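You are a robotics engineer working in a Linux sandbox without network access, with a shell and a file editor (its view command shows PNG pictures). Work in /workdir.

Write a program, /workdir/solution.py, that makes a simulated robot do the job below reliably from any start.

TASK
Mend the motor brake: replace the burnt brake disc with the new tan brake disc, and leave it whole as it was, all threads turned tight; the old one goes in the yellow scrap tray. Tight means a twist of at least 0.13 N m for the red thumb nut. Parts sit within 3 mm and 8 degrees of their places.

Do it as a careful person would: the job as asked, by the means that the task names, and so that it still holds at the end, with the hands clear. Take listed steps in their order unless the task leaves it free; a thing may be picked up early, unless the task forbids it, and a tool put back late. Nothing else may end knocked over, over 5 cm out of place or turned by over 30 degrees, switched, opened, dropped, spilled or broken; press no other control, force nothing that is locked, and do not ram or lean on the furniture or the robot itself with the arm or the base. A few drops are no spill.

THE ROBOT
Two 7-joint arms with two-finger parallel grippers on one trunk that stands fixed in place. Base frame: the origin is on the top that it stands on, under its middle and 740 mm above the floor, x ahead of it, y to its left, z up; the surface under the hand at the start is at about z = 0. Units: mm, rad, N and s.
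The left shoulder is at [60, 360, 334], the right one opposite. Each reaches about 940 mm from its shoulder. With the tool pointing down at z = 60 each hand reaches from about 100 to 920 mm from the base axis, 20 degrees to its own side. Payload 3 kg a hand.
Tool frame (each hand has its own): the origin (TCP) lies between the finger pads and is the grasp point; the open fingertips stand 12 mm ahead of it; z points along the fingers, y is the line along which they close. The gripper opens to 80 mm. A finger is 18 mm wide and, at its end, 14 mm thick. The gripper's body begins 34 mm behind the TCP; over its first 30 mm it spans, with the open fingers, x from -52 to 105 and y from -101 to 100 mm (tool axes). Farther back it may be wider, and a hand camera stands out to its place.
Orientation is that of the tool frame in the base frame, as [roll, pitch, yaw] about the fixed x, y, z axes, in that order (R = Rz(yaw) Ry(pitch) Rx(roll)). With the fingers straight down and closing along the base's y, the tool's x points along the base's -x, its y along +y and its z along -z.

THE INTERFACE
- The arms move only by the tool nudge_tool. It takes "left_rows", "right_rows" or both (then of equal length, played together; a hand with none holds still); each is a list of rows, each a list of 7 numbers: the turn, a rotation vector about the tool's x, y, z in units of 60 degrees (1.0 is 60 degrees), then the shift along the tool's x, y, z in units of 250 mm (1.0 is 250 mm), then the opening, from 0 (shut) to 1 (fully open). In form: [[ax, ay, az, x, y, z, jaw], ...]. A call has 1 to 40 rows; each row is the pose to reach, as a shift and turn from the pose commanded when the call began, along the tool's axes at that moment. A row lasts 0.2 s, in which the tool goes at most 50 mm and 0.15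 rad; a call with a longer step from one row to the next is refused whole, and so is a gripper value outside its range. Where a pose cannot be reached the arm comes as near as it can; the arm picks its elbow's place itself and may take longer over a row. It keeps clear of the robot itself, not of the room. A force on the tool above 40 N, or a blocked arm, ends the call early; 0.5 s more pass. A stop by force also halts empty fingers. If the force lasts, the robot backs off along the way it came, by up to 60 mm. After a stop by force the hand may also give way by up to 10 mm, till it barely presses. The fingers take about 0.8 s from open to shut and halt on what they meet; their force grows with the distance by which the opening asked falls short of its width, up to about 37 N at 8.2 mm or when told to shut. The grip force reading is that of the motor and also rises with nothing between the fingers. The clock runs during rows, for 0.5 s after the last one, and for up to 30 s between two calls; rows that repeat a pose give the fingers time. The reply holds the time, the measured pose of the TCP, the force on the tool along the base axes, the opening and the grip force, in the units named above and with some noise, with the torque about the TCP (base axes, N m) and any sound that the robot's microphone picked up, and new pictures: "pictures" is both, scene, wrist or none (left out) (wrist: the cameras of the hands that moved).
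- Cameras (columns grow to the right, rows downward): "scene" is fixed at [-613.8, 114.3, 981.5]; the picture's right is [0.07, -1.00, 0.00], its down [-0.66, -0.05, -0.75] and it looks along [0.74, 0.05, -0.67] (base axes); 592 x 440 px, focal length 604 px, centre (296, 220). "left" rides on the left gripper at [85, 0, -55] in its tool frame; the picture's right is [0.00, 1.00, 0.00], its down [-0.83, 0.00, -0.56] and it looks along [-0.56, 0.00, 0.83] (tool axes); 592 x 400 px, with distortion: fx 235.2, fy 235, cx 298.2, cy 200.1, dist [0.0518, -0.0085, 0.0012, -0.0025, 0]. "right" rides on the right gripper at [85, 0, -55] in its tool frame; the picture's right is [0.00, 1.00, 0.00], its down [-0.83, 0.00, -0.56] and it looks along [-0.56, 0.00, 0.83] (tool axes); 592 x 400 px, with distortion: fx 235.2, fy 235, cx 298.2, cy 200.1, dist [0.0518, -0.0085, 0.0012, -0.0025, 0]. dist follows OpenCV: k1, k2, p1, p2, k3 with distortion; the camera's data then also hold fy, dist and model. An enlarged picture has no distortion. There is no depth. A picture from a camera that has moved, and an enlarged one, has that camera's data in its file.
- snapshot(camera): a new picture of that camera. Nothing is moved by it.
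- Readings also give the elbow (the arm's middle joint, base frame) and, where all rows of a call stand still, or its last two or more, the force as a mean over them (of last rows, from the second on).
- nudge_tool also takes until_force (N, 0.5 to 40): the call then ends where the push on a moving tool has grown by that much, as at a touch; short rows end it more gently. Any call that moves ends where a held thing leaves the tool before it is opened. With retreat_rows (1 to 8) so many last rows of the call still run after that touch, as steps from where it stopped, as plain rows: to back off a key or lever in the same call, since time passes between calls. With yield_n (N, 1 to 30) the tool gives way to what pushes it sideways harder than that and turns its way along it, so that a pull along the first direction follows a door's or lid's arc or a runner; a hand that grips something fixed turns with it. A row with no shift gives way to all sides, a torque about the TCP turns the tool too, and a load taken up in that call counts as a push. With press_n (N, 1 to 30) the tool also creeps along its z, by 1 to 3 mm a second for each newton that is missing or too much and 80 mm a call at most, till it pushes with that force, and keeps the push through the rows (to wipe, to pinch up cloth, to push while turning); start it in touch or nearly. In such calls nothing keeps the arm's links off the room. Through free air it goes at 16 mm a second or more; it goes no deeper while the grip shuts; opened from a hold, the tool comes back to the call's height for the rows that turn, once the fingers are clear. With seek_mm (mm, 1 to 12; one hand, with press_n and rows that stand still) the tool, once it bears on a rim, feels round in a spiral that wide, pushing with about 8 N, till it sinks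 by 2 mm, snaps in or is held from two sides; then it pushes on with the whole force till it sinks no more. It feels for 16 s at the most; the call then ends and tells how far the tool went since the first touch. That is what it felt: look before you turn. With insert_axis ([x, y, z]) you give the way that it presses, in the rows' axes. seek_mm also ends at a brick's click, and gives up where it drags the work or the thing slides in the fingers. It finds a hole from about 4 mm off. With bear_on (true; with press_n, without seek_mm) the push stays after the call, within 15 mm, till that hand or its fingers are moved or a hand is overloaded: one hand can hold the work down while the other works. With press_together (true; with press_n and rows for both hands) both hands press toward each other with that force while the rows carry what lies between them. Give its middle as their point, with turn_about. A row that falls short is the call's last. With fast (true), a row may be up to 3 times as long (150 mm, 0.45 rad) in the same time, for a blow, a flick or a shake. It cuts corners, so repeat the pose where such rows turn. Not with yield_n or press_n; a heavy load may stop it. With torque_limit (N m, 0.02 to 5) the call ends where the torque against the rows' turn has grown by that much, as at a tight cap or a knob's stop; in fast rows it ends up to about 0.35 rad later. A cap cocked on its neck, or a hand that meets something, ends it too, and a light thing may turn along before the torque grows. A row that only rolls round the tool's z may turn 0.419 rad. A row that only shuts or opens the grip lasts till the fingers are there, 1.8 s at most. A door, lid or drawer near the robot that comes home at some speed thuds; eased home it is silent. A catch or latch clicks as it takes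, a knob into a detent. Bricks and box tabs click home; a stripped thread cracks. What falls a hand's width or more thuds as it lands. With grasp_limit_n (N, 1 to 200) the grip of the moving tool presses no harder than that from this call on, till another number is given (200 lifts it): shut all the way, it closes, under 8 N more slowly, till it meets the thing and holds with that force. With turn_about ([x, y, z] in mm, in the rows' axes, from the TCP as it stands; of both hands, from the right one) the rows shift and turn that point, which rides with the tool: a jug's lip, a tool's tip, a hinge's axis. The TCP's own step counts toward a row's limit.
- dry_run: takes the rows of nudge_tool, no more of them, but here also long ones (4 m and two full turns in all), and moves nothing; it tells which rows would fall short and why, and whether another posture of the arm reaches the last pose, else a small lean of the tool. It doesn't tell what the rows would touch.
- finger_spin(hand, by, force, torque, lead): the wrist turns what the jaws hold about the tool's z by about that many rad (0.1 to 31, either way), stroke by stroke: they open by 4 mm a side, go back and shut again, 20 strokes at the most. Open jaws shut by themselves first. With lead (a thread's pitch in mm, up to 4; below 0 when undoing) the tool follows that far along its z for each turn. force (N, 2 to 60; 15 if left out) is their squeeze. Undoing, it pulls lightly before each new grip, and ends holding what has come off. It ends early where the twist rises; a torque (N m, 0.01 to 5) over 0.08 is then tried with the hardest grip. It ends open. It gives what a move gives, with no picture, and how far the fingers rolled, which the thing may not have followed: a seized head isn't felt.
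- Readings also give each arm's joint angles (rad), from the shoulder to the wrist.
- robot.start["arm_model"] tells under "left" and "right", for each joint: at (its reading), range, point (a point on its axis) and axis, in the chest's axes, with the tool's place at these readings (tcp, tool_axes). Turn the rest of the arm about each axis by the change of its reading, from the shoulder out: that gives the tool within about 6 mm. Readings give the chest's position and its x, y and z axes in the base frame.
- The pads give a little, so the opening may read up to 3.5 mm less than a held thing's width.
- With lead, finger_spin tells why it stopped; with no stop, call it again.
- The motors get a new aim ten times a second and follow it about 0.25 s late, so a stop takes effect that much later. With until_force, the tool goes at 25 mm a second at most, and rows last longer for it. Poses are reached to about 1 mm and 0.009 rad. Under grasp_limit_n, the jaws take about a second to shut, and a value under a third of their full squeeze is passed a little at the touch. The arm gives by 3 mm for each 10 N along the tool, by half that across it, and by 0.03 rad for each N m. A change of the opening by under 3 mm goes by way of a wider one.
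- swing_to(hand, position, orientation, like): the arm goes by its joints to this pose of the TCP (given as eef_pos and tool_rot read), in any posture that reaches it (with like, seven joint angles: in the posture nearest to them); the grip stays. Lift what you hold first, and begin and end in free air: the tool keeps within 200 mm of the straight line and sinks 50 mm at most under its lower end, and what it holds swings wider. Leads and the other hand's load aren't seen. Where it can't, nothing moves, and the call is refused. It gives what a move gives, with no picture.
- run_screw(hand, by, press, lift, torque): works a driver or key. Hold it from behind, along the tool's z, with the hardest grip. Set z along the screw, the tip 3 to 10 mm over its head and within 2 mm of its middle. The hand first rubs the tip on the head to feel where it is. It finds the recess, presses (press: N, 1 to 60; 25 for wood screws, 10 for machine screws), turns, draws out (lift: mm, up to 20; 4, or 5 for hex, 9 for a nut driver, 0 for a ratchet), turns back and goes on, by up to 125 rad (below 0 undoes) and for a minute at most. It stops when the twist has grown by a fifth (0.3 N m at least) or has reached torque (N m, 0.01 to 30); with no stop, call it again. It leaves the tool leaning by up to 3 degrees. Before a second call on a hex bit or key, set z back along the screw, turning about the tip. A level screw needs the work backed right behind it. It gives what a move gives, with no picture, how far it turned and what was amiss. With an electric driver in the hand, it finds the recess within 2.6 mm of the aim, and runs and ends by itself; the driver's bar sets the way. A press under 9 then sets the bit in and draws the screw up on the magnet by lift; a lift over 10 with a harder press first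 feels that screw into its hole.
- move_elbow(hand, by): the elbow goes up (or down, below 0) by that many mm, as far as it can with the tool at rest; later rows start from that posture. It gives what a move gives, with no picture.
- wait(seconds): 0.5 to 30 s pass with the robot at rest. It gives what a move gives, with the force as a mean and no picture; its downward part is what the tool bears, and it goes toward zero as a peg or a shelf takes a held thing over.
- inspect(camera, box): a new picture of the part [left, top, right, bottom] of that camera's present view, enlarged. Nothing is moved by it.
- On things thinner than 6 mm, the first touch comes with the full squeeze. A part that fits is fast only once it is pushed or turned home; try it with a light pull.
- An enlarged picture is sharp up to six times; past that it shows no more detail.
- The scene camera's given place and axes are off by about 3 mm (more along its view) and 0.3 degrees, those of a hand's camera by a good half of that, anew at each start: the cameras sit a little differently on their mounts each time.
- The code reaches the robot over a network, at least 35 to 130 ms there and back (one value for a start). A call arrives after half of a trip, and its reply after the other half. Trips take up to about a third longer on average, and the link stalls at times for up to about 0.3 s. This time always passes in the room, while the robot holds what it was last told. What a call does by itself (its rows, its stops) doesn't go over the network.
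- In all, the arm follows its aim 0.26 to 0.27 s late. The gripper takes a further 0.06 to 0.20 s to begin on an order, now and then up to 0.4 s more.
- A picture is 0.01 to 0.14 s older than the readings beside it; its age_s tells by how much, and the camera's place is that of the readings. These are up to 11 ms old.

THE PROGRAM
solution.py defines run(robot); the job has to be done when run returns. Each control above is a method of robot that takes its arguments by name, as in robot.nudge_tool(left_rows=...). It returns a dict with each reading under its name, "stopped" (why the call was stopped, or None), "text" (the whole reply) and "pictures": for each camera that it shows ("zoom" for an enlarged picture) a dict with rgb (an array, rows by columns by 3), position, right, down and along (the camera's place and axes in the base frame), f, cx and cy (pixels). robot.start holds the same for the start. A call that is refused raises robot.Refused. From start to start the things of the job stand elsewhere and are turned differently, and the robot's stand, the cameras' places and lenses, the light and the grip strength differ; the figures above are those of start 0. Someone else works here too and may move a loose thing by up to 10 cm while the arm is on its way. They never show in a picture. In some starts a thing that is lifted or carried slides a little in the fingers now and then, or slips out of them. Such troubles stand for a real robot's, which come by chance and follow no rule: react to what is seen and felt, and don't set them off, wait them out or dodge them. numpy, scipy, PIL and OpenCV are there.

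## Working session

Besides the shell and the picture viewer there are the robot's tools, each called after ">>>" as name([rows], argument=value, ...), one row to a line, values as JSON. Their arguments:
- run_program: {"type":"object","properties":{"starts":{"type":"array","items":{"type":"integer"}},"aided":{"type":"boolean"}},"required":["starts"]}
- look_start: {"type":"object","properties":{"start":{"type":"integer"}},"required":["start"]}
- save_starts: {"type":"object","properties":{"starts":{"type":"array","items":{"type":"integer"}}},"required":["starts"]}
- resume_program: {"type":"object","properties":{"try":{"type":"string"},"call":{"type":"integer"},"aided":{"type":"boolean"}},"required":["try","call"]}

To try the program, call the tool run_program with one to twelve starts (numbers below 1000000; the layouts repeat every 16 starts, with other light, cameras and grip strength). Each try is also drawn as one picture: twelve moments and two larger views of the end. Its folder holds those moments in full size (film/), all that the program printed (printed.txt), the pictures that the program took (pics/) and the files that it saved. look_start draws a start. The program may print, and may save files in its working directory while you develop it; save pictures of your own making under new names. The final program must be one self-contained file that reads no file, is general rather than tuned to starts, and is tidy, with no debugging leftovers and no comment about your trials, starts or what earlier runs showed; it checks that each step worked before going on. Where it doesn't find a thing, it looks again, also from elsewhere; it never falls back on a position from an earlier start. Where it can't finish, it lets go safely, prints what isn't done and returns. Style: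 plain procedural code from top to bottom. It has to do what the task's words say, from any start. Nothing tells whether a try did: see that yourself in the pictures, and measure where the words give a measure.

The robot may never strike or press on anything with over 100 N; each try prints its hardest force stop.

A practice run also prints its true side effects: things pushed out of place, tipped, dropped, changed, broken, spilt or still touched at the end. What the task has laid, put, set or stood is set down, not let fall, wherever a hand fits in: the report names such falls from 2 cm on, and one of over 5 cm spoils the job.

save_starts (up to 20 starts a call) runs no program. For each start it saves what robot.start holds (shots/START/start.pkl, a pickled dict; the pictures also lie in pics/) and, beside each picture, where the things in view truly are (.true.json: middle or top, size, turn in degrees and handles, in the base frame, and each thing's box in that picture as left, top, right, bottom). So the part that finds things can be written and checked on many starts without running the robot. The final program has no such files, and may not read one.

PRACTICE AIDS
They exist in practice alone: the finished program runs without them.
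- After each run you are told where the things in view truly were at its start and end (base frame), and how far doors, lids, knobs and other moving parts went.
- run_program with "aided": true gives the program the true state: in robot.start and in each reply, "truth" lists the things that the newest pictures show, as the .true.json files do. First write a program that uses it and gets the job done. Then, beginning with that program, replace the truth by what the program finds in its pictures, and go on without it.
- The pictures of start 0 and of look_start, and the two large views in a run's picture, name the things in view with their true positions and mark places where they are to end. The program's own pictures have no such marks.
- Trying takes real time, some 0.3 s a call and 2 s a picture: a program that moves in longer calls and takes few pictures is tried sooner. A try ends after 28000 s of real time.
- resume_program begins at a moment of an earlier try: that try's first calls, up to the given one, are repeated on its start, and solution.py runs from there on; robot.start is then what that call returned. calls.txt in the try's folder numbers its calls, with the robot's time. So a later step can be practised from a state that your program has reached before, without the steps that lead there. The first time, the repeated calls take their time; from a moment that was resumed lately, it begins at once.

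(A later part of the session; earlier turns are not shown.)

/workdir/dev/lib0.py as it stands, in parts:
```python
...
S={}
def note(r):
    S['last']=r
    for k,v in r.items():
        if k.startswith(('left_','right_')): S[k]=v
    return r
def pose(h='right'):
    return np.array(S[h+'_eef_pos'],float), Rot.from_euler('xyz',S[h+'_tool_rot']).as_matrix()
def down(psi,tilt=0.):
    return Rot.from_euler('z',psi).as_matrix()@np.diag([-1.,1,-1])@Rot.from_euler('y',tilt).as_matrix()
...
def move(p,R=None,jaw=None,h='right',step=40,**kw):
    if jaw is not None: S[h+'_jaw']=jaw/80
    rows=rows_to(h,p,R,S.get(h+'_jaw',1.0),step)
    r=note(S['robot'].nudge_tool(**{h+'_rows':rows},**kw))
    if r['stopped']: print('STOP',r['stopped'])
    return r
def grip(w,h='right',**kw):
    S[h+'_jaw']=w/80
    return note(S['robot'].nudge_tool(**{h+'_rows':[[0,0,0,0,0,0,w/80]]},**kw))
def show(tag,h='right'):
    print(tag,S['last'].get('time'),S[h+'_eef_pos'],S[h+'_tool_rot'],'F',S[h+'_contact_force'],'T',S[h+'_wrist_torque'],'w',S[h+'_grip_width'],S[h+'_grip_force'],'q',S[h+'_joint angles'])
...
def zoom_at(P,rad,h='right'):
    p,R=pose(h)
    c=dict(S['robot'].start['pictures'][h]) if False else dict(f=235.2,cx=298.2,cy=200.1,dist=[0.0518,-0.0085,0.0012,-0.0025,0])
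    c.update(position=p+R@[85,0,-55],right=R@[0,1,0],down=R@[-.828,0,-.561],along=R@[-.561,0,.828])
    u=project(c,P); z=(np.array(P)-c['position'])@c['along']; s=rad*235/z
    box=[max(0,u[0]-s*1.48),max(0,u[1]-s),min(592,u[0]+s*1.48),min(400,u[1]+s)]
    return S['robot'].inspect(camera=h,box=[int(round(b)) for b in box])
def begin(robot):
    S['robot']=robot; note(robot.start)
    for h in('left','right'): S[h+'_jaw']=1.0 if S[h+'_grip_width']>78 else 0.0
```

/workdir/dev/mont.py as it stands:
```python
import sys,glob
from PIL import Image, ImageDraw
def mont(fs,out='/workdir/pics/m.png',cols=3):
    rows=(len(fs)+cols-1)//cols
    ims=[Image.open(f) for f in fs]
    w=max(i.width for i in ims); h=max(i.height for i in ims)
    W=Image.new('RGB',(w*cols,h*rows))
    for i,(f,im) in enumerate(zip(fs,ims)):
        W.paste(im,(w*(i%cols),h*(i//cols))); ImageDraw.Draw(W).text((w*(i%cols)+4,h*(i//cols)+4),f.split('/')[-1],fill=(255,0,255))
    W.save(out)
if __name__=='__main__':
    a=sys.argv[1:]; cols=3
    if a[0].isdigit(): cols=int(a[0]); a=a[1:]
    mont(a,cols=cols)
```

View /workdir/pics/m.png

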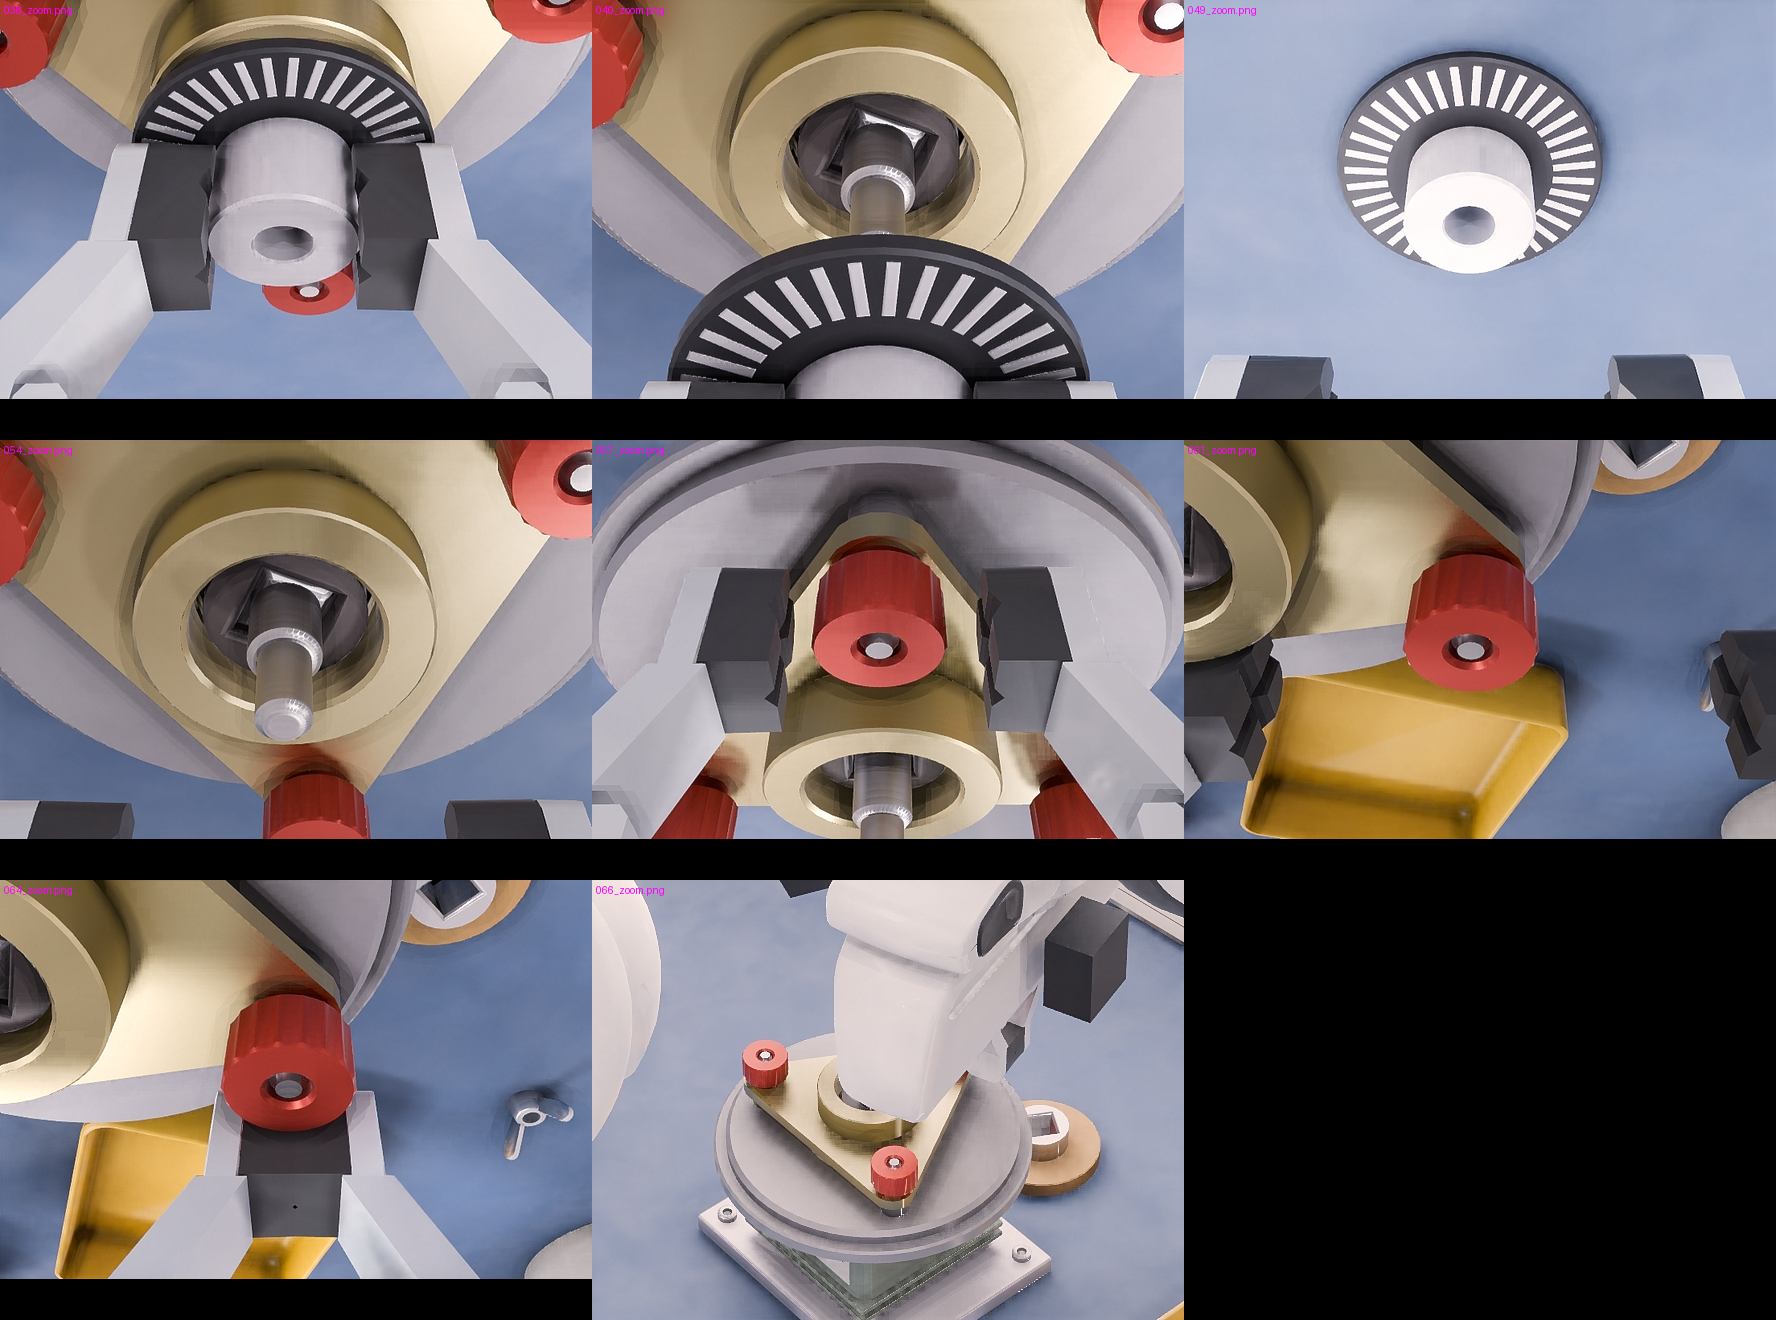

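```bash
cd /workdir; cat dev/lib0.py > solution.py; cat >> solution.py <<'E'
def rel(rows,**kw):
    r=note(S['robot'].nudge_tool(right_rows=[[a[0]/(np.pi/3),a[1]/(np.pi/3),a[2]/(np.pi/3),a[3]/250,a[4]/250,a[5]/250,a[6]/80] for a in rows],**kw))
    if r['stopped']: print('STOP',r['stopped'])
    return r
def run(robot):
    begin(robot); S['right_jaw']=30/80
    note(robot.wait(seconds=0.5)); show('s')
    for ax in (3,4,5):
        for sg in (1,-1):
            for i in range(8):
                row=[0,0,0,0,0,0,30]; row[ax]=0.3*sg
                rel([row]); p,R=pose(); print(ax,sg,np.round(down(2.356).T@(p-[327.9,152.8,130]),2),np.round(Rot.from_matrix(down(2.356).T@R).as_rotvec(),4))
    for i in range(4):
        note(robot.wait(seconds=1)); show('w')
    for sg in (1,-1,1):
      for i in range(4):
        rel([[0,0,0.4*sg,0,0,0,30]]); show('roll')
E
```

```text
(no output)
```

>>> resume_program(try="runs/005_start0", call=44, aided=true)

```text
start 0: the program ran to its end; ended at 117 s after 65 calls; force stops 0; side effects: none; picture: runs/006_start0/film.png
truly, at the start (base frame, mm): tan brake disc middle [360.0, 115.0, 10.0], turned -164.0 degrees; brake cover middle [293.0, 187.0, 112.0], turned -135.0 degrees; brk scrap top [202.0, -4.0, 4.0], turned -135.0 degrees; leaflet middle [612.0, 23.0, 133.0], turned -130.0 degrees; wing nut middle [356.0, -16.0, 10.0], turned -147.0 degrees
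truly, at the end (base frame, mm): tan brake disc middle [360.0, 115.0, 10.0], turned -164.0 degrees; pressure plate middle [302.0, 179.0, 94.0], turned -135.0 degrees; red thumb nut middle [328.0, 153.0, 98.0], turned -135.0 degrees; red thumb nut middle [306.0, 235.0, 98.0], turned -135.0 degrees; red thumb nut middle [246.0, 175.0, 98.0], turned -135.0 degrees; code wheel middle [450.0, 330.0, 9.0], turned -158.0 degrees; brake cover middle [380.0, -200.0, 40.0], turned -169.0 degrees; burnt brake disc middle [293.0, 187.0, 88.0], turned -135.0 degrees; brk scrap top [202.0, -4.0, 4.0], turned -135.0 degrees; wing nut middle [356.0, -16.0, 10.0], turned -147.0 degrees; yellow scrap tray middle [202.0, -4.0, 15.0], turned -135.0 degrees; leaflet middle [612.0, 23.0, 133.0], turned -130.0 degrees
0.3] T [0.0, -0.03, 0.0] w 30.1 0.2 q [0.574, 0.44, 0.517, 2.112, -0.344, 0.665, -1.033]
w 103.2 [328.0, 152.2, 130.3] [-3.136, 0.004, -0.787] F [0.3, -0.2, 0.2] T [0.01, -0.02, -0.01] w 30.1 0.0 q [0.574, 0.44, 0.517, 2.112, -0.344, 0.665, -1.033]
w 104.9 [328.0, 152.2, 130.3] [-3.136, 0.004, -0.787] F [-0.2, 0.4, -0.2] T [-0.01, 0.02, 0.0] w 30.1 0.0 q [0.574, 0.44, 0.517, 2.112, -0.344, 0.665, -1.033]
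w 106.5 [328.0, 152.2, 130.3] [-3.136, 0.004, -0.787] F [-0.9, 0.2, -0.1] T [-0.03, -0.03, -0.01] w 30.1 0.1 q [0.574, 0.44, 0.517, 2.112, -0.344, 0.665, -1.033]
roll 107.4 [328.2, 152.4, 130.4] [-3.138, 0.006, -1.192] F [-0.4, -0.2, 0.3] T [-0.04, -0.03, -0.01] w 30.1 0.1 q [0.642, 0.424, 0.447, 2.115, -0.293, 0.654, -0.661]
roll 108.2 [327.9, 152.4, 130.1] [-3.14, 0.005, -1.59] F [0.8, 0.0, -0.4] T [0.01, -0.01, 0.03] w 30.1 0.0 q [0.709, 0.412, 0.38, 2.117, -0.246, 0.648, -0.295]
roll 109.1 [328.3, 152.6, 131.1] [-3.141, 0.005, -1.992] F [0.5, 0.6, 0.5] T [0.0, 0.0, 0.03] w 30.1 0.0 q [0.777, 0.401, 0.312, 2.117, -0.201, 0.646, 0.075]
roll 109.9 [328.3, 152.6, 130.9] [-3.141, 0.005, -2.396] F [-0.3, -0.5, -0.1] T [-0.01, 0.02, -0.02] w 30.1 0.1 q [0.843, 0.394, 0.244, 2.119, -0.159, 0.642, 0.452]
roll 110.8 [328.4, 152.6, 130.3] [-3.14, 0.003, -1.983] F [-0.2, 0.7, 0.2] T [0.01, -0.01, -0.01] w 30.1 0.1 q [0.771, 0.403, 0.318, 2.117, -0.206, 0.646, 0.07]
roll 111.7 [328.0, 152.9, 130.8] [-3.14, 0.003, -1.583] F [-0.1, 0.8, -0.3] T [0.0, 0.02, -0.01] w 30.1 0.0 q [0.702, 0.414, 0.387, 2.114, -0.253, 0.653, -0.297]
roll 112.5 [327.6, 152.3, 131.1] [-3.138, 0.004, -1.18] F [-1.0, 0.4, 0.5] T [0.02, -0.01, 0.0] w 30.1 0.0 q [0.63, 0.426, 0.461, 2.114, -0.304, 0.66, -0.667]
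roll 113.4 [327.9, 152.2, 131.1] [-3.138, 0.002, -0.782] F [0.1, 0.2, 0.5] T [0.01, 0.03, 0.0] w 30.1 0.1 q [0.56, 0.442, 0.531, 2.11, -0.356, 0.67, -1.028]
roll 114.2 [327.9, 152.1, 130.7] [-3.14, 0.003, -1.192] F [-0.9, -0.4, 0.1] T [0.0, 0.02, -0.02] w 30.1 0.2 q [0.628, 0.428, 0.461, 2.114, -0.304, 0.661, -0.654]
roll 115.1 [328.1, 152.3, 130.2] [-3.142, 0.003, -1.59] F [-0.4, -0.2, 0.4] T [-0.01, 0.03, -0.02] w 30.1 0.0 q [0.696, 0.415, 0.393, 2.115, -0.257, 0.653, -0.29]
roll 116.0 [328.3, 152.5, 131.0] [3.14, 0.003, -1.993] F [0.0, 0.3, -0.1] T [0.01, -0.04, -0.03] w 30.1 0.0 q [0.763, 0.403, 0.326, 2.115, -0.208, 0.649, 0.08]
roll 116.8 [328.4, 152.4, 130.8] [3.14, 0.002, -2.391] F [0.0, 0.5, 0.7] T [0.0, 0.01, -0.01] w 30.1 0.0 q [0.827, 0.396, 0.26, 2.117, -0.164, 0.644, 0.449]
```

```bash
cd /workdir; cat runs/006_start0/printed.txt | cut -c1-200
```

```text
s 58.4 [328.7, 152.7, 129.9] [-3.136, 0.004, -0.787] F [-0.5, -0.2, 0.4] T [0.02, 0.01, -0.02] w 30.1 0.1 q [0.574, 0.442, 0.515, 2.108, -0.346, 0.667, -1.033]
3 1 [ 0.64 -0.5   0.1 ] [ 0.0056 -0.004   0.0014]
3 1 [1.2  0.21 0.1 ] [ 0.0056 -0.004  -0.0006]
3 1 [ 1.34  0.35 -1.  ] [ 0.0056 -0.004   0.0014]
3 1 [ 1.27  0.42 -0.9 ] [ 0.0056 -0.004   0.0014]
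3 1 [ 1.34  0.35 -1.  ] [ 0.0056 -0.004   0.0014]
3 1 [ 2.62  0.07 -0.8 ] [ 0.0056 -0.004   0.0014]
3 1 [ 2.62  0.07 -0.8 ] [ 0.0056 -0.004   0.0014]
3 1 [ 2.62  0.07 -0.8 ] [ 0.0056 -0.004   0.0014]
3 -1 [ 2.62  0.07 -0.8 ] [ 0.0056 -0.004   0.0014]
3 -1 [ 2.62  0.07 -0.8 ] [ 0.0056 -0.004   0.0014]
3 -1 [ 1.91  0.07 -0.7 ] [ 0.0036 -0.004  -0.0006]
3 -1 [ 2.05  0.07 -0.8 ] [ 0.0056 -0.004   0.0014]
3 -1 [ 1.48 -0.64 -0.8 ] [ 0.0036 -0.004   0.0014]
3 -1 [ 1.41 -0.57 -0.8 ] [ 0.0056 -0.004   0.0014]
3 -1 [0.99 0.28 0.  ] [ 0.0056 -0.004   0.0014]
3 -1 [ 0.99  0.28 -0.1 ] [ 0.0056 -0.004   0.0014]
4 1 [ 0.85  0.28 -0.1 ] [ 0.0056 -0.004   0.0014]
4 1 [ 0.99  0.28 -0.1 ] [ 0.0056 -0.004   0.0014]
4 1 [ 0.85  0.28 -0.1 ] [ 0.0056 -0.004   0.0014]
4 1 [ 0.28  1.13 -0.8 ] [ 0.0056 -0.004   0.0014]
4 1 [ 0.57  1.56 -0.5 ] [ 0.0056 -0.004   0.0014]
4 1 [ 0.42  1.56 -0.3 ] [ 0.0056 -0.004   0.0014]
4 1 [ 0.42  1.56 -0.3 ] [ 0.0056 -0.004   0.0014]
4 1 [ 0.64  2.33 -0.3 ] [ 0.0056 -0.004   0.0014]
4 -1 [ 0.57  2.26 -0.3 ] [ 0.0056 -0.004   0.0014]
4 -1 [ 0.57  2.26 -0.3 ] [ 0.0056 -0.004   0.0014]
4 -1 [ 0.5   1.34 -0.4 ] [ 0.0036 -0.004  -0.0006]
4 -1 [ 0.57  1.27 -0.5 ] [ 0.0056 -0.004   0.0014]
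4 -1 [ 0.57  1.27 -0.5 ] [ 0.0056 -0.004   0.0014]
4 -1 [ 0.28  0.57 -0.4 ] [ 0.0036 -0.004  -0.0006]
4 -1 [ 0.28  0.57 -0.6 ] [ 0.0056 -0.004   0.0014]
4 -1 [ 0.28  0.57 -0.5 ] [ 0.0056 -0.004   0.0014]
5 1 [ 0.28  0.57 -0.5 ] [ 0.0056 -0.004   0.0014]
5 1 [ 0.28  0.57 -0.6 ] [ 0.0056 -0.004   0.0014]
5 1 [0.28 0.57 0.7 ] [ 0.0056 -0.004   0.0014]
5 1 [0.28 0.57 0.7 ] [ 0.0056 -0.004   0.0014]
5 1 [ 1.13 -0.28  1.6 ] [ 0.0036 -0.004   0.0014]
5 1 [ 1.06 -0.21  1.5 ] [ 0.0056 -0.004   0.0014]
5 1 [ 1.06 -0.21  1.5 ] [ 0.0056 -0.004   0.0014]
5 1 [ 1.06 -0.21  1.5 ] [ 0.0056 -0.004   0.0014]
5 -1 [ 1.06 -0.21  1.5 ] [ 0.0056 -0.004   0.0014]
5 -1 [ 1.06 -0.21  1.5 ] [ 0.0056 -0.004   0.0014]
5 -1 [ 1.06 -0.21  1.5 ] [ 0.0056 -0.004   0.0014]
5 -1 [ 0.99 -0.    0.4 ] [ 0.0056 -0.004   0.0014]
5 -1 [ 0.99 -0.    0.5 ] [ 0.0056 -0.004   0.0014]
5 -1 [ 0.99 -0.    0.5 ] [ 0.0056 -0.004   0.0014]
5 -1 [ 0.42  0.42 -0.3 ] [ 0.0056 -0.004   0.0014]
5 -1 [ 0.5   0.35 -0.3 ] [ 0.0056 -0.004   0.0014]
w 101.6 [328.0, 152.2, 130.3] [-3.136, 0.004, -0.787] F [-0.3, -0.6, 0.3] T [0.0, -0.03, 0.0] w 30.1 0.2 q [0.574, 0.44, 0.517, 2.112, -0.344, 0.665, -1.033]
w 103.2 [328.0, 152.2, 130.3] [-3.136, 0.004, -0.787] F [0.3, -0.2, 0.2] T [0.01, -0.02, -0.01] w 30.1 0.0 q [0.574, 0.44, 0.517, 2.112, -0.344, 0.665, -1.033]
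w 104.9 [328.0, 152.2, 130.3] [-3.136, 0.004, -0.787] F [-0.2, 0.4, -0.2] T [-0.01, 0.02, 0.0] w 30.1 0.0 q [0.574, 0.44, 0.517, 2.112, -0.344, 0.665, -1.033]
w 106.5 [328.0, 152.2, 130.3] [-3.136, 0.004, -0.787] F [-0.9, 0.2, -0.1] T [-0.03, -0.03, -0.01] w 30.1 0.1 q [0.574, 0.44, 0.517, 2.112, -0.344, 0.665, -1.033]
roll 107.4 [328.2, 152.4, 130.4] [-3.138, 0.006, -1.192] F [-0.4, -0.2, 0.3] T [-0.04, -0.03, -0.01] w 30.1 0.1 q [0.642, 0.424, 0.447, 2.115, -0.293, 0.654, -0.661]
roll 108.2 [327.9, 152.4, 130.1] [-3.14, 0.005, -1.59] F [0.8, 0.0, -0.4] T [0.01, -0.01, 0.03] w 30.1 0.0 q [0.709, 0.412, 0.38, 2.117, -0.246, 0.648, -0.295]
roll 109.1 [328.3, 152.6, 131.1] [-3.141, 0.005, -1.992] F [0.5, 0.6, 0.5] T [0.0, 0.0, 0.03] w 30.1 0.0 q [0.777, 0.401, 0.312, 2.117, -0.201, 0.646, 0.075]
roll 109.9 [328.3, 152.6, 130.9] [-3.141, 0.005, -2.396] F [-0.3, -0.5, -0.1] T [-0.01, 0.02, -0.02] w 30.1 0.1 q [0.843, 0.394, 0.244, 2.119, -0.159, 0.642, 0.452]
roll 110.8 [328.4, 152.6, 130.3] [-3.14, 0.003, -1.983] F [-0.2, 0.7, 0.2] T [0.01, -0.01, -0.01] w 30.1 0.1 q [0.771, 0.403, 0.318, 2.117, -0.206, 0.646, 0.07]
roll 111.7 [328.0, 152.9, 130.8] [-3.14, 0.003, -1.583] F [-0.1, 0.8, -0.3] T [0.0, 0.02, -0.01] w 30.1 0.0 q [0.702, 0.414, 0.387, 2.114, -0.253, 0.653, -0.297]
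roll 112.5 [327.6, 152.3, 131.1] [-3.138, 0.004, -1.18] F [-1.0, 0.4, 0.5] T [0.02, -0.01, 0.0] w 30.1 0.0 q [0.63, 0.426, 0.461, 2.114, -0.304, 0.66, -0.667]
roll 113.4 [327.9, 152.2, 131.1] [-3.138, 0.002, -0.782] F [0.1, 0.2, 0.5] T [0.01, 0.03, 0.0] w 30.1 0.1 q [0.56, 0.442, 0.531, 2.11, -0.356, 0.67, -1.028]
roll 114.2 [327.9, 152.1, 130.7] [-3.14, 0.003, -1.192] F [-0.9, -0.4, 0.1] T [0.0, 0.02, -0.02] w 30.1 0.2 q [0.628, 0.428, 0.461, 2.114, -0.304, 0.661, -0.654]
roll 115.1 [328.1, 152.3, 130.2] [-3.142, 0.003, -1.59] F [-0.4, -0.2, 0.4] T [-0.01, 0.03, -0.02] w 30.1 0.0 q [0.696, 0.415, 0.393, 2.115, -0.257, 0.653, -0.29]
roll 116.0 [328.3, 152.5, 131.0] [3.14, 0.003, -1.993] F [0.0, 0.3, -0.1] T [0.01, -0.04, -0.03] w 30.1 0.0 q [0.763, 0.403, 0.326, 2.115, -0.208, 0.649, 0.08]
roll 116.8 [328.4, 152.4, 130.8] [3.14, 0.002, -2.391] F [0.0, 0.5, 0.7] T [0.0, 0.01, -0.01] w 30.1 0.0 q [0.827, 0.396, 0.26, 2.117, -0.164, 0.644, 0.449]
```

```bash
cd /workdir; cat >> dev/lib0.py <<'E'
def rel(rows,h='right',**kw):
    r=note(S['robot'].nudge_tool(**{h+'_rows':[[a[0]/(np.pi/3),a[1]/(np.pi/3),a[2]/(np.pi/3),a[3]/250,a[4]/250,a[5]/250,a[6]/80] for a in rows]},**kw))
    S[h+'_jaw']=rows[-1][6]/80
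    if r['stopped']: print('STOP',r['stopped'])
    return r
def roll(a,jaw,step=0.4,**kw):
    n=int(np.ceil(abs(a)/step))
    return rel([[0,0,a*k/n,0,0,0,jaw] for k in range(1,n+1)],**kw)
def find(name,near,r=None):
    r=r or S['robot'].snapshot(camera='right')
    t=r['truth']; t=t['things'] if isinstance(t,dict) else t
    t=[x for x in t if x['name']==name]
    return min(t,key=lambda x:np.linalg.norm(np.array(x['centre'][:2])-near[:2])) if t else None
E
cat dev/lib0.py > solution.py; cat >> solution.py <<'E'
def run(robot):
    begin(robot); S['right_jaw']=30/80
    note(robot.wait(seconds=0.5)); show('s')
    N=np.array([327.9,152.8,0]); a=0.85
    move(N+[0,0,130],down(2.356-a),jaw=27)
    move(N+[0,0,106],down(2.356-a),step=10); show('nut')
    z=106
    for i in range(30):
        grip(0); show('grip')
        roll(-2*a,0); show('turned')
        p0,_=pose()
        rel([[0,0,0,0,0,-3,0]]*3); show('pull')
        t=find('red thumb nut',N); print(i,t['centre'],t['yaw'],t['foot_top_z'])
        if i%4==0: zoom_at(N+[0,0,105],25)
        if S['right_contact_force'][2]>-3 and pose()[0][2]-p0[2]>2:
            print('free'); zoom_at(N+[0,0,105],25)
            for k in range(5):
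                rel([[0,0,0,0,0,-3,0]]*2); show('pull')
            break
        rel([[0,0,0,0,0,3,0]])
        grip(27)
        roll(2*a,27)
        move(N+[0,0,t['foot_top_z'][0]+14],down(2.356-a))
    zoom_at(N+[0,0,105],25)
E
```

```text
(no output)
```

>>> resume_program(try="runs/005_start0", call=44, aided=true)

```text
start 0: the program ran to its end; ended at 277 s after 204 calls; force stops 0; side effects: brk nut is still touched; picture: runs/007_start0/film.png
truly, at the start (base frame, mm): tan brake disc middle [360.0, 115.0, 10.0], turned -164.0 degrees; brake cover middle [293.0, 187.0, 112.0], turned -135.0 degrees; brk scrap top [202.0, -4.0, 4.0], turned -135.0 degrees; leaflet middle [612.0, 23.0, 133.0], turned -130.0 degrees; wing nut middle [356.0, -16.0, 10.0], turned -147.0 degrees
truly, at the end (base frame, mm): tan brake disc middle [360.0, 115.0, 10.0], turned -164.0 degrees; pressure plate middle [302.0, 179.0, 95.0], turned -135.0 degrees; red thumb nut middle [328.0, 153.0, 121.0], turned 42.0 degrees; red thumb nut middle [306.0, 235.0, 98.0], turned -135.0 degrees; red thumb nut middle [246.0, 175.0, 98.0], turned -135.0 degrees; code wheel middle [450.0, 330.0, 9.0], turned -158.0 degrees; brake cover middle [380.0, -200.0, 40.0], turned -169.0 degrees; burnt brake disc middle [293.0, 187.0, 88.0], turned -135.0 degrees; brk scrap top [202.0, -4.0, 4.0], turned -135.0 degrees; wing nut middle [356.0, -16.0, 10.0], turned -147.0 degrees; yellow scrap tray middle [202.0, -4.0, 15.0], turned -135.0 degrees; leaflet middle [612.0, 23.0, 133.0], turned -130.0 degrees
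8 36.7 q [0.407, 0.55, 0.686, 2.087, -0.555, 0.689, -1.758]
20 [328.0, 153.0, 104.0] 110.0 [97.0, 111.0]
grip 250.2 [328.2, 153.0, 111.0] [-3.138, 0.0, -1.63] F [1.5, 0.9, -0.4] T [0.0, 0.0, -0.01] w 18.7 36.6 q [0.698, 0.459, 0.387, 2.108, -0.295, 0.623, -0.222]
turned 251.9 [327.9, 152.7, 111.2] [3.14, -0.002, 0.078] F [1.0, -1.1, 3.0] T [0.01, 0.02, 0.0] w 18.7 37.1 q [0.415, 0.543, 0.677, 2.091, -0.541, 0.684, -1.768]
pull 253.2 [327.9, 152.6, 111.3] [3.14, -0.002, 0.077] F [1.2, 1.1, -6.3] T [0.01, 0.0, 0.01] w 18.7 36.8 q [0.415, 0.543, 0.677, 2.091, -0.541, 0.684, -1.766]
21 [328.0, 153.0, 104.0] -152.0 [97.0, 111.0]
grip 259.4 [328.2, 152.4, 110.9] [-3.134, 0.004, -1.629] F [1.6, 0.1, 0.6] T [0.0, -0.03, 0.01] w 18.8 37.2 q [0.71, 0.456, 0.375, 2.114, -0.291, 0.614, -0.223]
turned 261.0 [327.9, 152.5, 111.7] [-3.136, -0.005, 0.079] F [3.7, 1.9, -0.1] T [-0.02, -0.02, 0.0] w 18.8 36.9 q [0.403, 0.545, 0.688, 2.096, -0.555, 0.677, -1.759]
pull 262.3 [327.8, 152.5, 113.2] [-3.136, -0.005, 0.077] F [4.5, 0.7, -1.1] T [0.01, -0.04, 0.01] w 18.8 37.2 q [0.4, 0.541, 0.691, 2.096, -0.55, 0.679, -1.761]
22 [327.0, 152.0, 106.0] -54.0 [99.0, 114.0]
grip 268.1 [327.7, 152.0, 113.5] [-3.141, 0.003, -1.627] F [-0.2, 0.6, -0.3] T [0.02, 0.0, -0.01] w 18.9 37.7 q [0.693, 0.452, 0.393, 2.114, -0.288, 0.623, -0.23]
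turned 269.8 [328.2, 152.5, 113.4] [-3.138, -0.002, 0.077] F [3.2, 0.1, 0.4] T [0.01, -0.03, 0.0] w 18.9 37.1 q [0.415, 0.536, 0.674, 2.094, -0.531, 0.681, -1.775]
pull 271.1 [328.1, 152.7, 115.6] [-3.14, 0.0, 0.07] F [-0.2, -0.3, -0.6] T [0.01, -0.02, -0.01] w 18.9 37.4 q [0.414, 0.532, 0.677, 2.094, -0.524, 0.686, -1.772]
23 [328.0, 153.0, 106.0] 42.0 [99.0, 113.0]
free
pull 272.4 [328.2, 152.6, 118.8] [-3.14, 0.0, 0.068] F [0.6, 0.3, -0.6] T [0.01, -0.01, -0.02] w 18.9 36.4 q [0.41, 0.525, 0.682, 2.094, -0.517, 0.691, -1.775]
pull 273.5 [327.9, 152.7, 121.7] [-3.14, 0.0, 0.068] F [-0.6, 0.5, -0.2] T [0.02, 0.01, 0.02] w 18.9 36.9 q [0.405, 0.518, 0.688, 2.094, -0.511, 0.695, -1.778]
pull 274.5 [328.1, 152.7, 124.7] [-3.14, 0.0, 0.068] F [-0.3, 0.5, -0.2] T [-0.01, 0.0, 0.03] w 18.9 36.9 q [0.401, 0.513, 0.693, 2.096, -0.506, 0.7, -1.782]
pull 275.6 [328.0, 152.7, 127.9] [-3.14, 0.0, 0.068] F [-0.1, 0.2, 0.4] T [0.0, 0.03, -0.01] w 18.9 36.8 q [0.398, 0.506, 0.698, 2.096, -0.499, 0.705, -1.785]
pull 276.6 [328.0, 152.7, 130.7] [-3.14, 0.0, 0.068] F [0.4, 1.2, -0.1] T [0.03, -0.04, 0.02] w 18.9 37.0 q [0.394, 0.501, 0.703, 2.098, -0.494, 0.709, -1.791]
```

```bash
cd /workdir; cat runs/007_start0/printed.txt | cut -d q -f1 | cut -c1-200; python3 dev/mont.py runs/007_start0/pics/*zoom.png
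```

```text
s 58.4 [328.7, 152.7, 129.9] [-3.136, 0.004, -0.787] F [-0.5, -0.2, 0.4] T [0.02, 0.01, -0.02] w 30.1 0.1 
nut 61.8 [327.9, 152.5, 106.0] [-3.142, 0.0, -1.632] F [0.2, -0.5, -0.5] T [-0.01, -0.01, -0.04] w 26.7 0.1 
grip 62.8 [328.1, 152.5, 106.1] [-3.142, 0.0, -1.632] F [1.2, -0.2, 0.1] T [0.03, -0.02, -0.03] w 19.1 36.9 
turned 64.5 [328.2, 152.6, 106.4] [3.141, -0.004, 0.068] F [0.1, -0.5, 1.2] T [0.11, 0.07, 0.02] w 19.1 37.4 
pull 65.7 [328.2, 152.6, 106.4] [3.142, -0.003, 0.065] F [1.1, 2.8, -7.1] T [0.1, 0.03, -0.05] w 19.1 36.8 
0 [328.0, 153.0, 98.0] -38.0 [91.0, 105.0]
grip 71.9 [328.1, 152.5, 105.3] [3.142, -0.003, -1.634] F [-1.9, -0.3, -0.3] T [0.02, 0.04, 0.01] w 18.6 36.9 
turned 73.6 [328.4, 152.8, 105.6] [3.138, 0.003, 0.069] F [0.5, -0.2, 1.9] T [0.0, -0.05, 0.01] w 18.6 37.4 
pull 74.8 [328.4, 152.8, 105.6] [3.138, 0.003, 0.069] F [0.0, 1.2, -5.4] T [0.04, -0.04, -0.01] w 18.6 36.9 
1 [328.0, 153.0, 98.0] 60.0 [91.0, 105.0]
grip 80.5 [328.1, 152.6, 105.5] [-3.14, 0.004, -1.632] F [0.4, -1.1, 1.7] T [0.04, 0.04, -0.02] w 18.6 37.1 
turned 82.2 [328.1, 152.7, 105.9] [-3.141, -0.001, 0.077] F [0.9, 0.2, 1.5] T [0.02, -0.09, 0.08] w 18.6 36.9 
pull 83.5 [328.1, 152.7, 105.9] [3.141, 0.0, 0.073] F [0.1, 1.7, -4.7] T [0.07, 0.02, 0.01] w 18.6 37.0 
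2 [328.0, 153.0, 99.0] 157.0 [92.0, 106.0]
grip 89.4 [328.1, 153.0, 105.9] [-3.14, 0.002, -1.628] F [2.0, 0.0, 3.6] T [-0.01, 0.05, 0.0] w 18.8 37.2 
turned 91.1 [327.8, 152.7, 106.2] [3.14, -0.003, 0.076] F [0.5, -2.2, 2.2] T [-0.07, 0.02, 0.0] w 18.8 36.8 
pull 92.4 [327.8, 152.6, 106.2] [3.14, -0.002, 0.073] F [0.9, 1.5, -4.2] T [0.07, -0.01, 0.01] w 18.8 37.1 
3 [328.0, 153.0, 99.0] -105.0 [92.0, 106.0]
grip 98.2 [328.1, 152.6, 105.8] [3.142, -0.002, -1.627] F [0.8, -1.3, 1.0] T [0.04, 0.0, 0.0] w 18.9 37.0 
turned 99.9 [328.1, 152.6, 106.1] [3.142, -0.005, 0.07] F [3.7, 0.8, 1.9] T [-0.13, -0.05, 0.03] w 18.9 36.9 
pull 101.1 [328.0, 152.6, 106.2] [3.142, -0.005, 0.07] F [4.2, 2.2, -4.9] T [0.01, -0.07, -0.02] w 18.9 36.6 
4 [328.0, 153.0, 99.0] -8.0 [92.0, 106.0]
grip 107.7 [328.2, 152.9, 106.1] [3.14, 0.002, -1.628] F [2.2, 1.3, 0.2] T [-0.05, -0.02, -0.02] w 18.8 36.5 
turned 109.3 [327.9, 152.8, 106.5] [3.14, -0.004, 0.079] F [3.9, -3.5, -0.3] T [0.06, 0.04, 0.01] w 18.8 36.9 
pull 110.6 [327.9, 152.8, 106.5] [3.14, -0.004, 0.079] F [4.4, 0.5, -6.1] T [0.09, -0.05, -0.02] w 18.8 37.3 
5 [328.0, 153.0, 100.0] 89.0 [93.0, 107.0]
grip 116.7 [328.1, 153.3, 107.4] [-3.14, -0.007, -1.629] F [3.1, 0.1, 0.5] T [-0.01, -0.04, 0.0] w 19.0 36.9 
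turned 118.3 [327.5, 152.4, 107.6] [3.14, -0.005, 0.073] F [0.5, -1.0, -0.7] T [-0.04, -0.03, 0.0] w 19.0 37.1 
pull 119.6 [327.5, 152.4, 107.6] [3.14, -0.005, 0.07] F [1.3, 1.9, -6.3] T [-0.03, -0.01, 0.01] w 19.0 37.5 
6 [328.0, 153.0, 100.0] -173.0 [93.0, 107.0]
grip 125.4 [328.1, 152.4, 106.4] [3.14, -0.003, -1.628] F [3.2, -0.3, -0.6] T [0.03, 0.0, 0.05] w 19.0 37.4 
turned 127.1 [328.1, 152.5, 106.7] [3.138, -0.002, 0.075] F [0.9, 0.6, -0.6] T [0.12, 0.03, 0.0] w 19.0 37.7 
pull 128.4 [328.1, 152.5, 106.7] [3.138, 0.0, 0.072] F [0.8, 2.3, -8.9] T [0.07, -0.06, 0.02] w 19.0 37.5 
7 [328.0, 153.0, 100.0] -76.0 [93.0, 107.0]
grip 134.2 [328.2, 153.4, 107.4] [-3.14, 0.0, -1.634] F [1.6, 0.3, -1.0] T [0.02, 0.1, 0.01] w 19.1 37.0 
turned 135.8 [327.6, 152.6, 107.6] [-3.141, -0.002, 0.072] F [1.2, -1.3, -0.6] T [-0.04, 0.0, -0.01] w 19.1 37.3 
pull 137.1 [327.6, 152.6, 107.6] [3.141, -0.002, 0.068] F [-2.8, -0.1, -5.2] T [0.05, 0.0, -0.01] w 19.1 36.9 
8 [328.0, 153.0, 100.0] 22.0 [93.0, 107.0]
grip 143.4 [328.1, 153.1, 106.7] [-3.141, -0.007, -1.63] F [0.3, -0.3, -0.7] T [0.0, 0.01, 0.02] w 19.1 37.2 
turned 145.0 [327.7, 152.6, 107.0] [3.138, -0.002, 0.073] F [-0.5, -0.7, -0.9] T [-0.01, -0.04, 0.01] w 19.0 37.0 
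pull 146.3 [327.7, 152.6, 107.0] [3.14, -0.002, 0.07] F [1.1, 3.0, -8.1] T [0.03, -0.03, -0.01] w 19.0 36.7 
9 [328.0, 153.0, 101.0] 120.0 [94.0, 108.0]
grip 152.2 [328.1, 152.6, 108.3] [-3.14, -0.003, -1.628] F [1.0, -0.1, 0.5] T [-0.04, -0.03, 0.01] w 18.8 36.6 
turned 153.9 [328.2, 152.7, 108.6] [3.138, 0.0, 0.068] F [0.8, -0.9, 2.6] T [-0.01, -0.02, -0.02] w 18.8 36.5 
pull 155.2 [328.2, 152.7, 108.6] [3.138, 0.0, 0.07] F [1.3, 1.0, -5.5] T [0.03, -0.03, 0.01] w 18.8 36.5 
10 [328.0, 153.0, 101.0] -143.0 [94.0, 108.0]
grip 160.8 [328.2, 152.1, 107.3] [-3.136, 0.0, -1.627] F [2.8, -1.2, 0.2] T [-0.01, -0.03, 0.0] w 19.1 37.4 
turned 162.5 [328.6, 152.8, 107.7] [-3.138, -0.007, 0.075] F [3.6, 2.4, 0.1] T [0.01, -0.05, 0.08] w 18.8 37.0 
pull 163.7 [328.6, 152.8, 107.7] [-3.136, -0.007, 0.073] F [3.1, 2.8, -4.4] T [0.08, -0.12, 0.03] w 18.8 37.8 
11 [328.0, 153.0, 101.0] -48.0 [94.0, 108.0]
grip 169.5 [328.0, 152.9, 107.6] [-3.138, -0.005, -1.637] F [1.1, -0.4, -0.5] T [0.0, 0.0, 0.02] w 19.3 37.0 
turned 171.2 [327.5, 152.4, 107.9] [3.141, -0.003, 0.068] F [1.1, -1.1, 0.4] T [0.01, -0.02, -0.03] w 19.3 36.4 
pull 172.4 [327.5, 152.4, 107.9] [3.141, -0.003, 0.068] F [2.0, 2.4, -7.5] T [0.05, -0.02, 0.02] w 19.3 37.4 
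12 [328.0, 153.0, 101.0] 49.0 [94.0, 108.0]
grip 178.8 [328.1, 153.0, 108.4] [-3.136, -0.002, -1.63] F [1.7, -0.1, 0.3] T [0.01, -0.03, 0.01] w 19.2 37.1 
turned 180.4 [327.7, 152.6, 108.7] [-3.141, -0.003, 0.072] F [-0.1, -1.1, 0.4] T [-0.02, -0.01, -0.01] w 19.2 36.6 
pull 181.7 [327.7, 152.6, 108.7] [-3.141, -0.003, 0.07] F [0.9, 1.3, -5.2] T [0.01, 0.03, 0.01] w 19.2 36.7 
13 [328.0, 153.0, 102.0] 147.0 [95.0, 109.0]
grip 187.6 [328.1, 152.9, 109.1] [-3.136, -0.003, -1.627] F [-0.1, -0.5, 1.3] T [-0.04, -0.07, 0.01] w 18.9 37.1 
turned 189.2 [328.1, 152.9, 109.4] [3.14, -0.004, 0.077] F [-0.5, -1.7, 3.4] T [-0.04, 0.02, 0.02] w 18.9 37.3 
pull 190.4 [328.1, 152.9, 109.4] [3.14, -0.005, 0.073] F [4.7, 3.5, -5.0] T [0.03, -0.04, 0.0] w 18.9 36.8 
14 [328.0, 153.0, 102.0] -116.0 [95.0, 109.0]
grip 196.1 [328.1, 152.7, 108.7] [3.138, -0.002, -1.628] F [1.8, 0.0, 0.1] T [0.02, -0.01, 0.01] w 18.8 37.1 
turned 197.7 [328.0, 152.7, 109.0] [3.138, -0.002, 0.068] F [3.5, 0.1, 0.5] T [0.02, 0.0, 0.01] w 18.8 37.7 
pull 199.0 [328.0, 152.7, 109.0] [3.138, -0.002, 0.068] F [4.7, 2.5, -5.3] T [0.0, -0.01, -0.01] w 18.8 37.0 
15 [328.0, 153.0, 102.0] -19.0 [95.0, 109.0]
grip 205.2 [328.1, 153.0, 109.5] [-3.14, 0.004, -1.628] F [-1.3, -1.0, 0.0] T [0.03, 0.02, 0.0] w 18.3 37.3 
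turned 206.8 [327.8, 152.7, 109.8] [-3.14, -0.002, 0.073] F [0.3, -0.4, 0.2] T [-0.04, 0.03, 0.04] w 18.3 36.6 
pull 208.1 [327.8, 152.7, 109.8] [-3.14, -0.003, 0.07] F [0.4, 0.9, -6.4] T [0.01, -0.02, 0.02] w 18.3 37.4 
16 [328.0, 153.0, 103.0] 79.0 [96.0, 110.0]
grip 214.1 [327.9, 152.7, 109.9] [-3.138, 0.0, -1.628] F [2.4, -0.3, 0.4] T [-0.01, -0.06, 0.0] w 19.0 36.8 
turned 215.7 [327.9, 152.7, 110.1] [3.136, 0.0, 0.076] F [0.2, -1.1, -1.0] T [-0.06, 0.01, 0.02] w 19.0 36.7 
pull 217.0 [327.9, 152.7, 110.2] [3.138, 0.001, 0.073] F [1.1, 2.8, -7.3] T [0.05, 0.02, 0.0] w 18.9 37.0 
17 [328.0, 153.0, 103.0] 175.0 [96.0, 110.0]
grip 223.2 [327.9, 153.1, 110.2] [-3.142, 0.0, -1.634] F [0.2, -1.1, 1.2] T [0.04, -0.03, 0.01] w 19.2 36.5 
turned 224.8 [327.6, 152.7, 110.6] [3.14, -0.002, 0.071] F [0.7, 0.0, 3.8] T [0.0, -0.02, 0.0] w 19.2 37.2 
pull 226.1 [327.6, 152.6, 110.6] [3.14, -0.002, 0.07] F [1.1, 2.1, -5.8] T [0.03, -0.02, 0.01] w 19.2 36.9 
18 [328.0, 153.0, 103.0] -87.0 [96.0, 110.0]
grip 231.9 [328.1, 153.0, 109.2] [-3.133, 0.002, -1.628] F [2.9, 0.8, -0.6] T [0.03, -0.05, -0.03] w 19.2 36.8 
turned 233.6 [327.9, 152.9, 109.6] [3.138, -0.009, 0.073] F [4.3, 0.4, -0.1] T [-0.02, -0.08, 0.01] w 19.2 37.3 
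pull 234.8 [327.9, 152.8, 109.6] [3.136, -0.009, 0.073] F [4.1, 3.9, -5.2] T [-0.05, -0.09, -0.03] w 19.2 36.4 
19 [328.0, 153.0, 103.0] 12.0 [96.0, 110.0]
grip 241.2 [328.1, 152.4, 110.0] [-3.14, -0.002, -1.627] F [-0.7, 0.4, -0.8] T [-0.05, -0.03, 0.01] w 18.9 37.2 
turned 242.9 [328.3, 152.7, 110.3] [3.138, -0.005, 0.073] F [3.6, 1.3, 0.1] T [-0.07, 0.01, 0.02] w 18.8 37.3 
pull 244.2 [328.3, 152.7, 110.4] [3.138, -0.003, 0.078] F [5.2, 2.7, -5.7] T [0.02, 0.02, 0.01] w 18.8 36.7 
20 [328.0, 153.0, 104.0] 110.0 [97.0, 111.0]
grip 250.2 [328.2, 153.0, 111.0] [-3.138, 0.0, -1.63] F [1.5, 0.9, -0.4] T [0.0, 0.0, -0.01] w 18.7 36.6 
turned 251.9 [327.9, 152.7, 111.2] [3.14, -0.002, 0.078] F [1.0, -1.1, 3.0] T [0.01, 0.02, 0.0] w 18.7 37.1 
pull 253.2 [327.9, 152.6, 111.3] [3.14, -0.002, 0.077] F [1.2, 1.1, -6.3] T [0.01, 0.0, 0.01] w 18.7 36.8 
21 [328.0, 153.0, 104.0] -152.0 [97.0, 111.0]
grip 259.4 [328.2, 152.4, 110.9] [-3.134, 0.004, -1.629] F [1.6, 0.1, 0.6] T [0.0, -0.03, 0.01] w 18.8 37.2 
turned 261.0 [327.9, 152.5, 111.7] [-3.136, -0.005, 0.079] F [3.7, 1.9, -0.1] T [-0.02, -0.02, 0.0] w 18.8 36.9 
pull 262.3 [327.8, 152.5, 113.2] [-3.136, -0.005, 0.077] F [4.5, 0.7, -1.1] T [0.01, -0.04, 0.01] w 18.8 37.2 
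22 [327.0, 152.0, 106.0] -54.0 [99.0, 114.0]
grip 268.1 [327.7, 152.0, 113.5] [-3.141, 0.003, -1.627] F [-0.2, 0.6, -0.3] T [0.02, 0.0, -0.01] w 18.9 37.7 
turned 269.8 [328.2, 152.5, 113.4] [-3.138, -0.002, 0.077] F [3.2, 0.1, 0.4] T [0.01, -0.03, 0.0] w 18.9 37.1 
pull 271.1 [328.1, 152.7, 115.6] [-3.14, 0.0, 0.07] F [-0.2, -0.3, -0.6] T [0.01, -0.02, -0.01] w 18.9 37.4 
23 [328.0, 153.0, 106.0] 42.0 [99.0, 113.0]
free
pull 272.4 [328.2, 152.6, 118.8] [-3.14, 0.0, 0.068] F [0.6, 0.3, -0.6] T [0.01, -0.01, -0.02] w 18.9 36.4 
pull 273.5 [327.9, 152.7, 121.7] [-3.14, 0.0, 0.068] F [-0.6, 0.5, -0.2] T [0.02, 0.01, 0.02] w 18.9 36.9 
pull 274.5 [328.1, 152.7, 124.7] [-3.14, 0.0, 0.068] F [-0.3, 0.5, -0.2] T [-0.01, 0.0, 0.03] w 18.9 36.9 
pull 275.6 [328.0, 152.7, 127.9] [-3.14, 0.0, 0.068] F [-0.1, 0.2, 0.4] T [0.0, 0.03, -0.01] w 18.9 36.8 
pull 276.6 [328.0, 152.7, 130.7] [-3.14, 0.0, 0.068] F [0.4, 1.2, -0.1] T [0.03, -0.04, 0.02] w 18.9 37.0 
```

```bash
cd /workdir; cat dev/lib0.py > solution.py; cat >> solution.py <<'E'
def run(robot):
    begin(robot); S['right_jaw']=30/80
    t0=time.time()
    note(robot.wait(seconds=0.5)); show('s')
    N=np.array([327.9,152.8,0]); a=0.85
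    move(N+[0,0,130],down(2.356),jaw=27)
    move(N+[0,0,105],down(2.356),step=10); show('nut')
    grip(0)
    def step(d):
        r=rel([[0,0,d,0,0,0,0]]); 
        r2=note(robot.wait(seconds=0.5))
        print(round(S['right_tool_rot'][2],3),r['right_wrist_torque'],r2['right_wrist_torque'],r2['right_contact_force'],S['right_grip_width'],r['text'].split('chest axes')[1].split('\n')[1:])
    for i in range(10): step(-0.06)
    print(find('red thumb nut',N))
    for i in range(24): step(0.06)
    print(find('red thumb nut',N))
    print(time.time()-t0)
E
```

```text
(no output)
```

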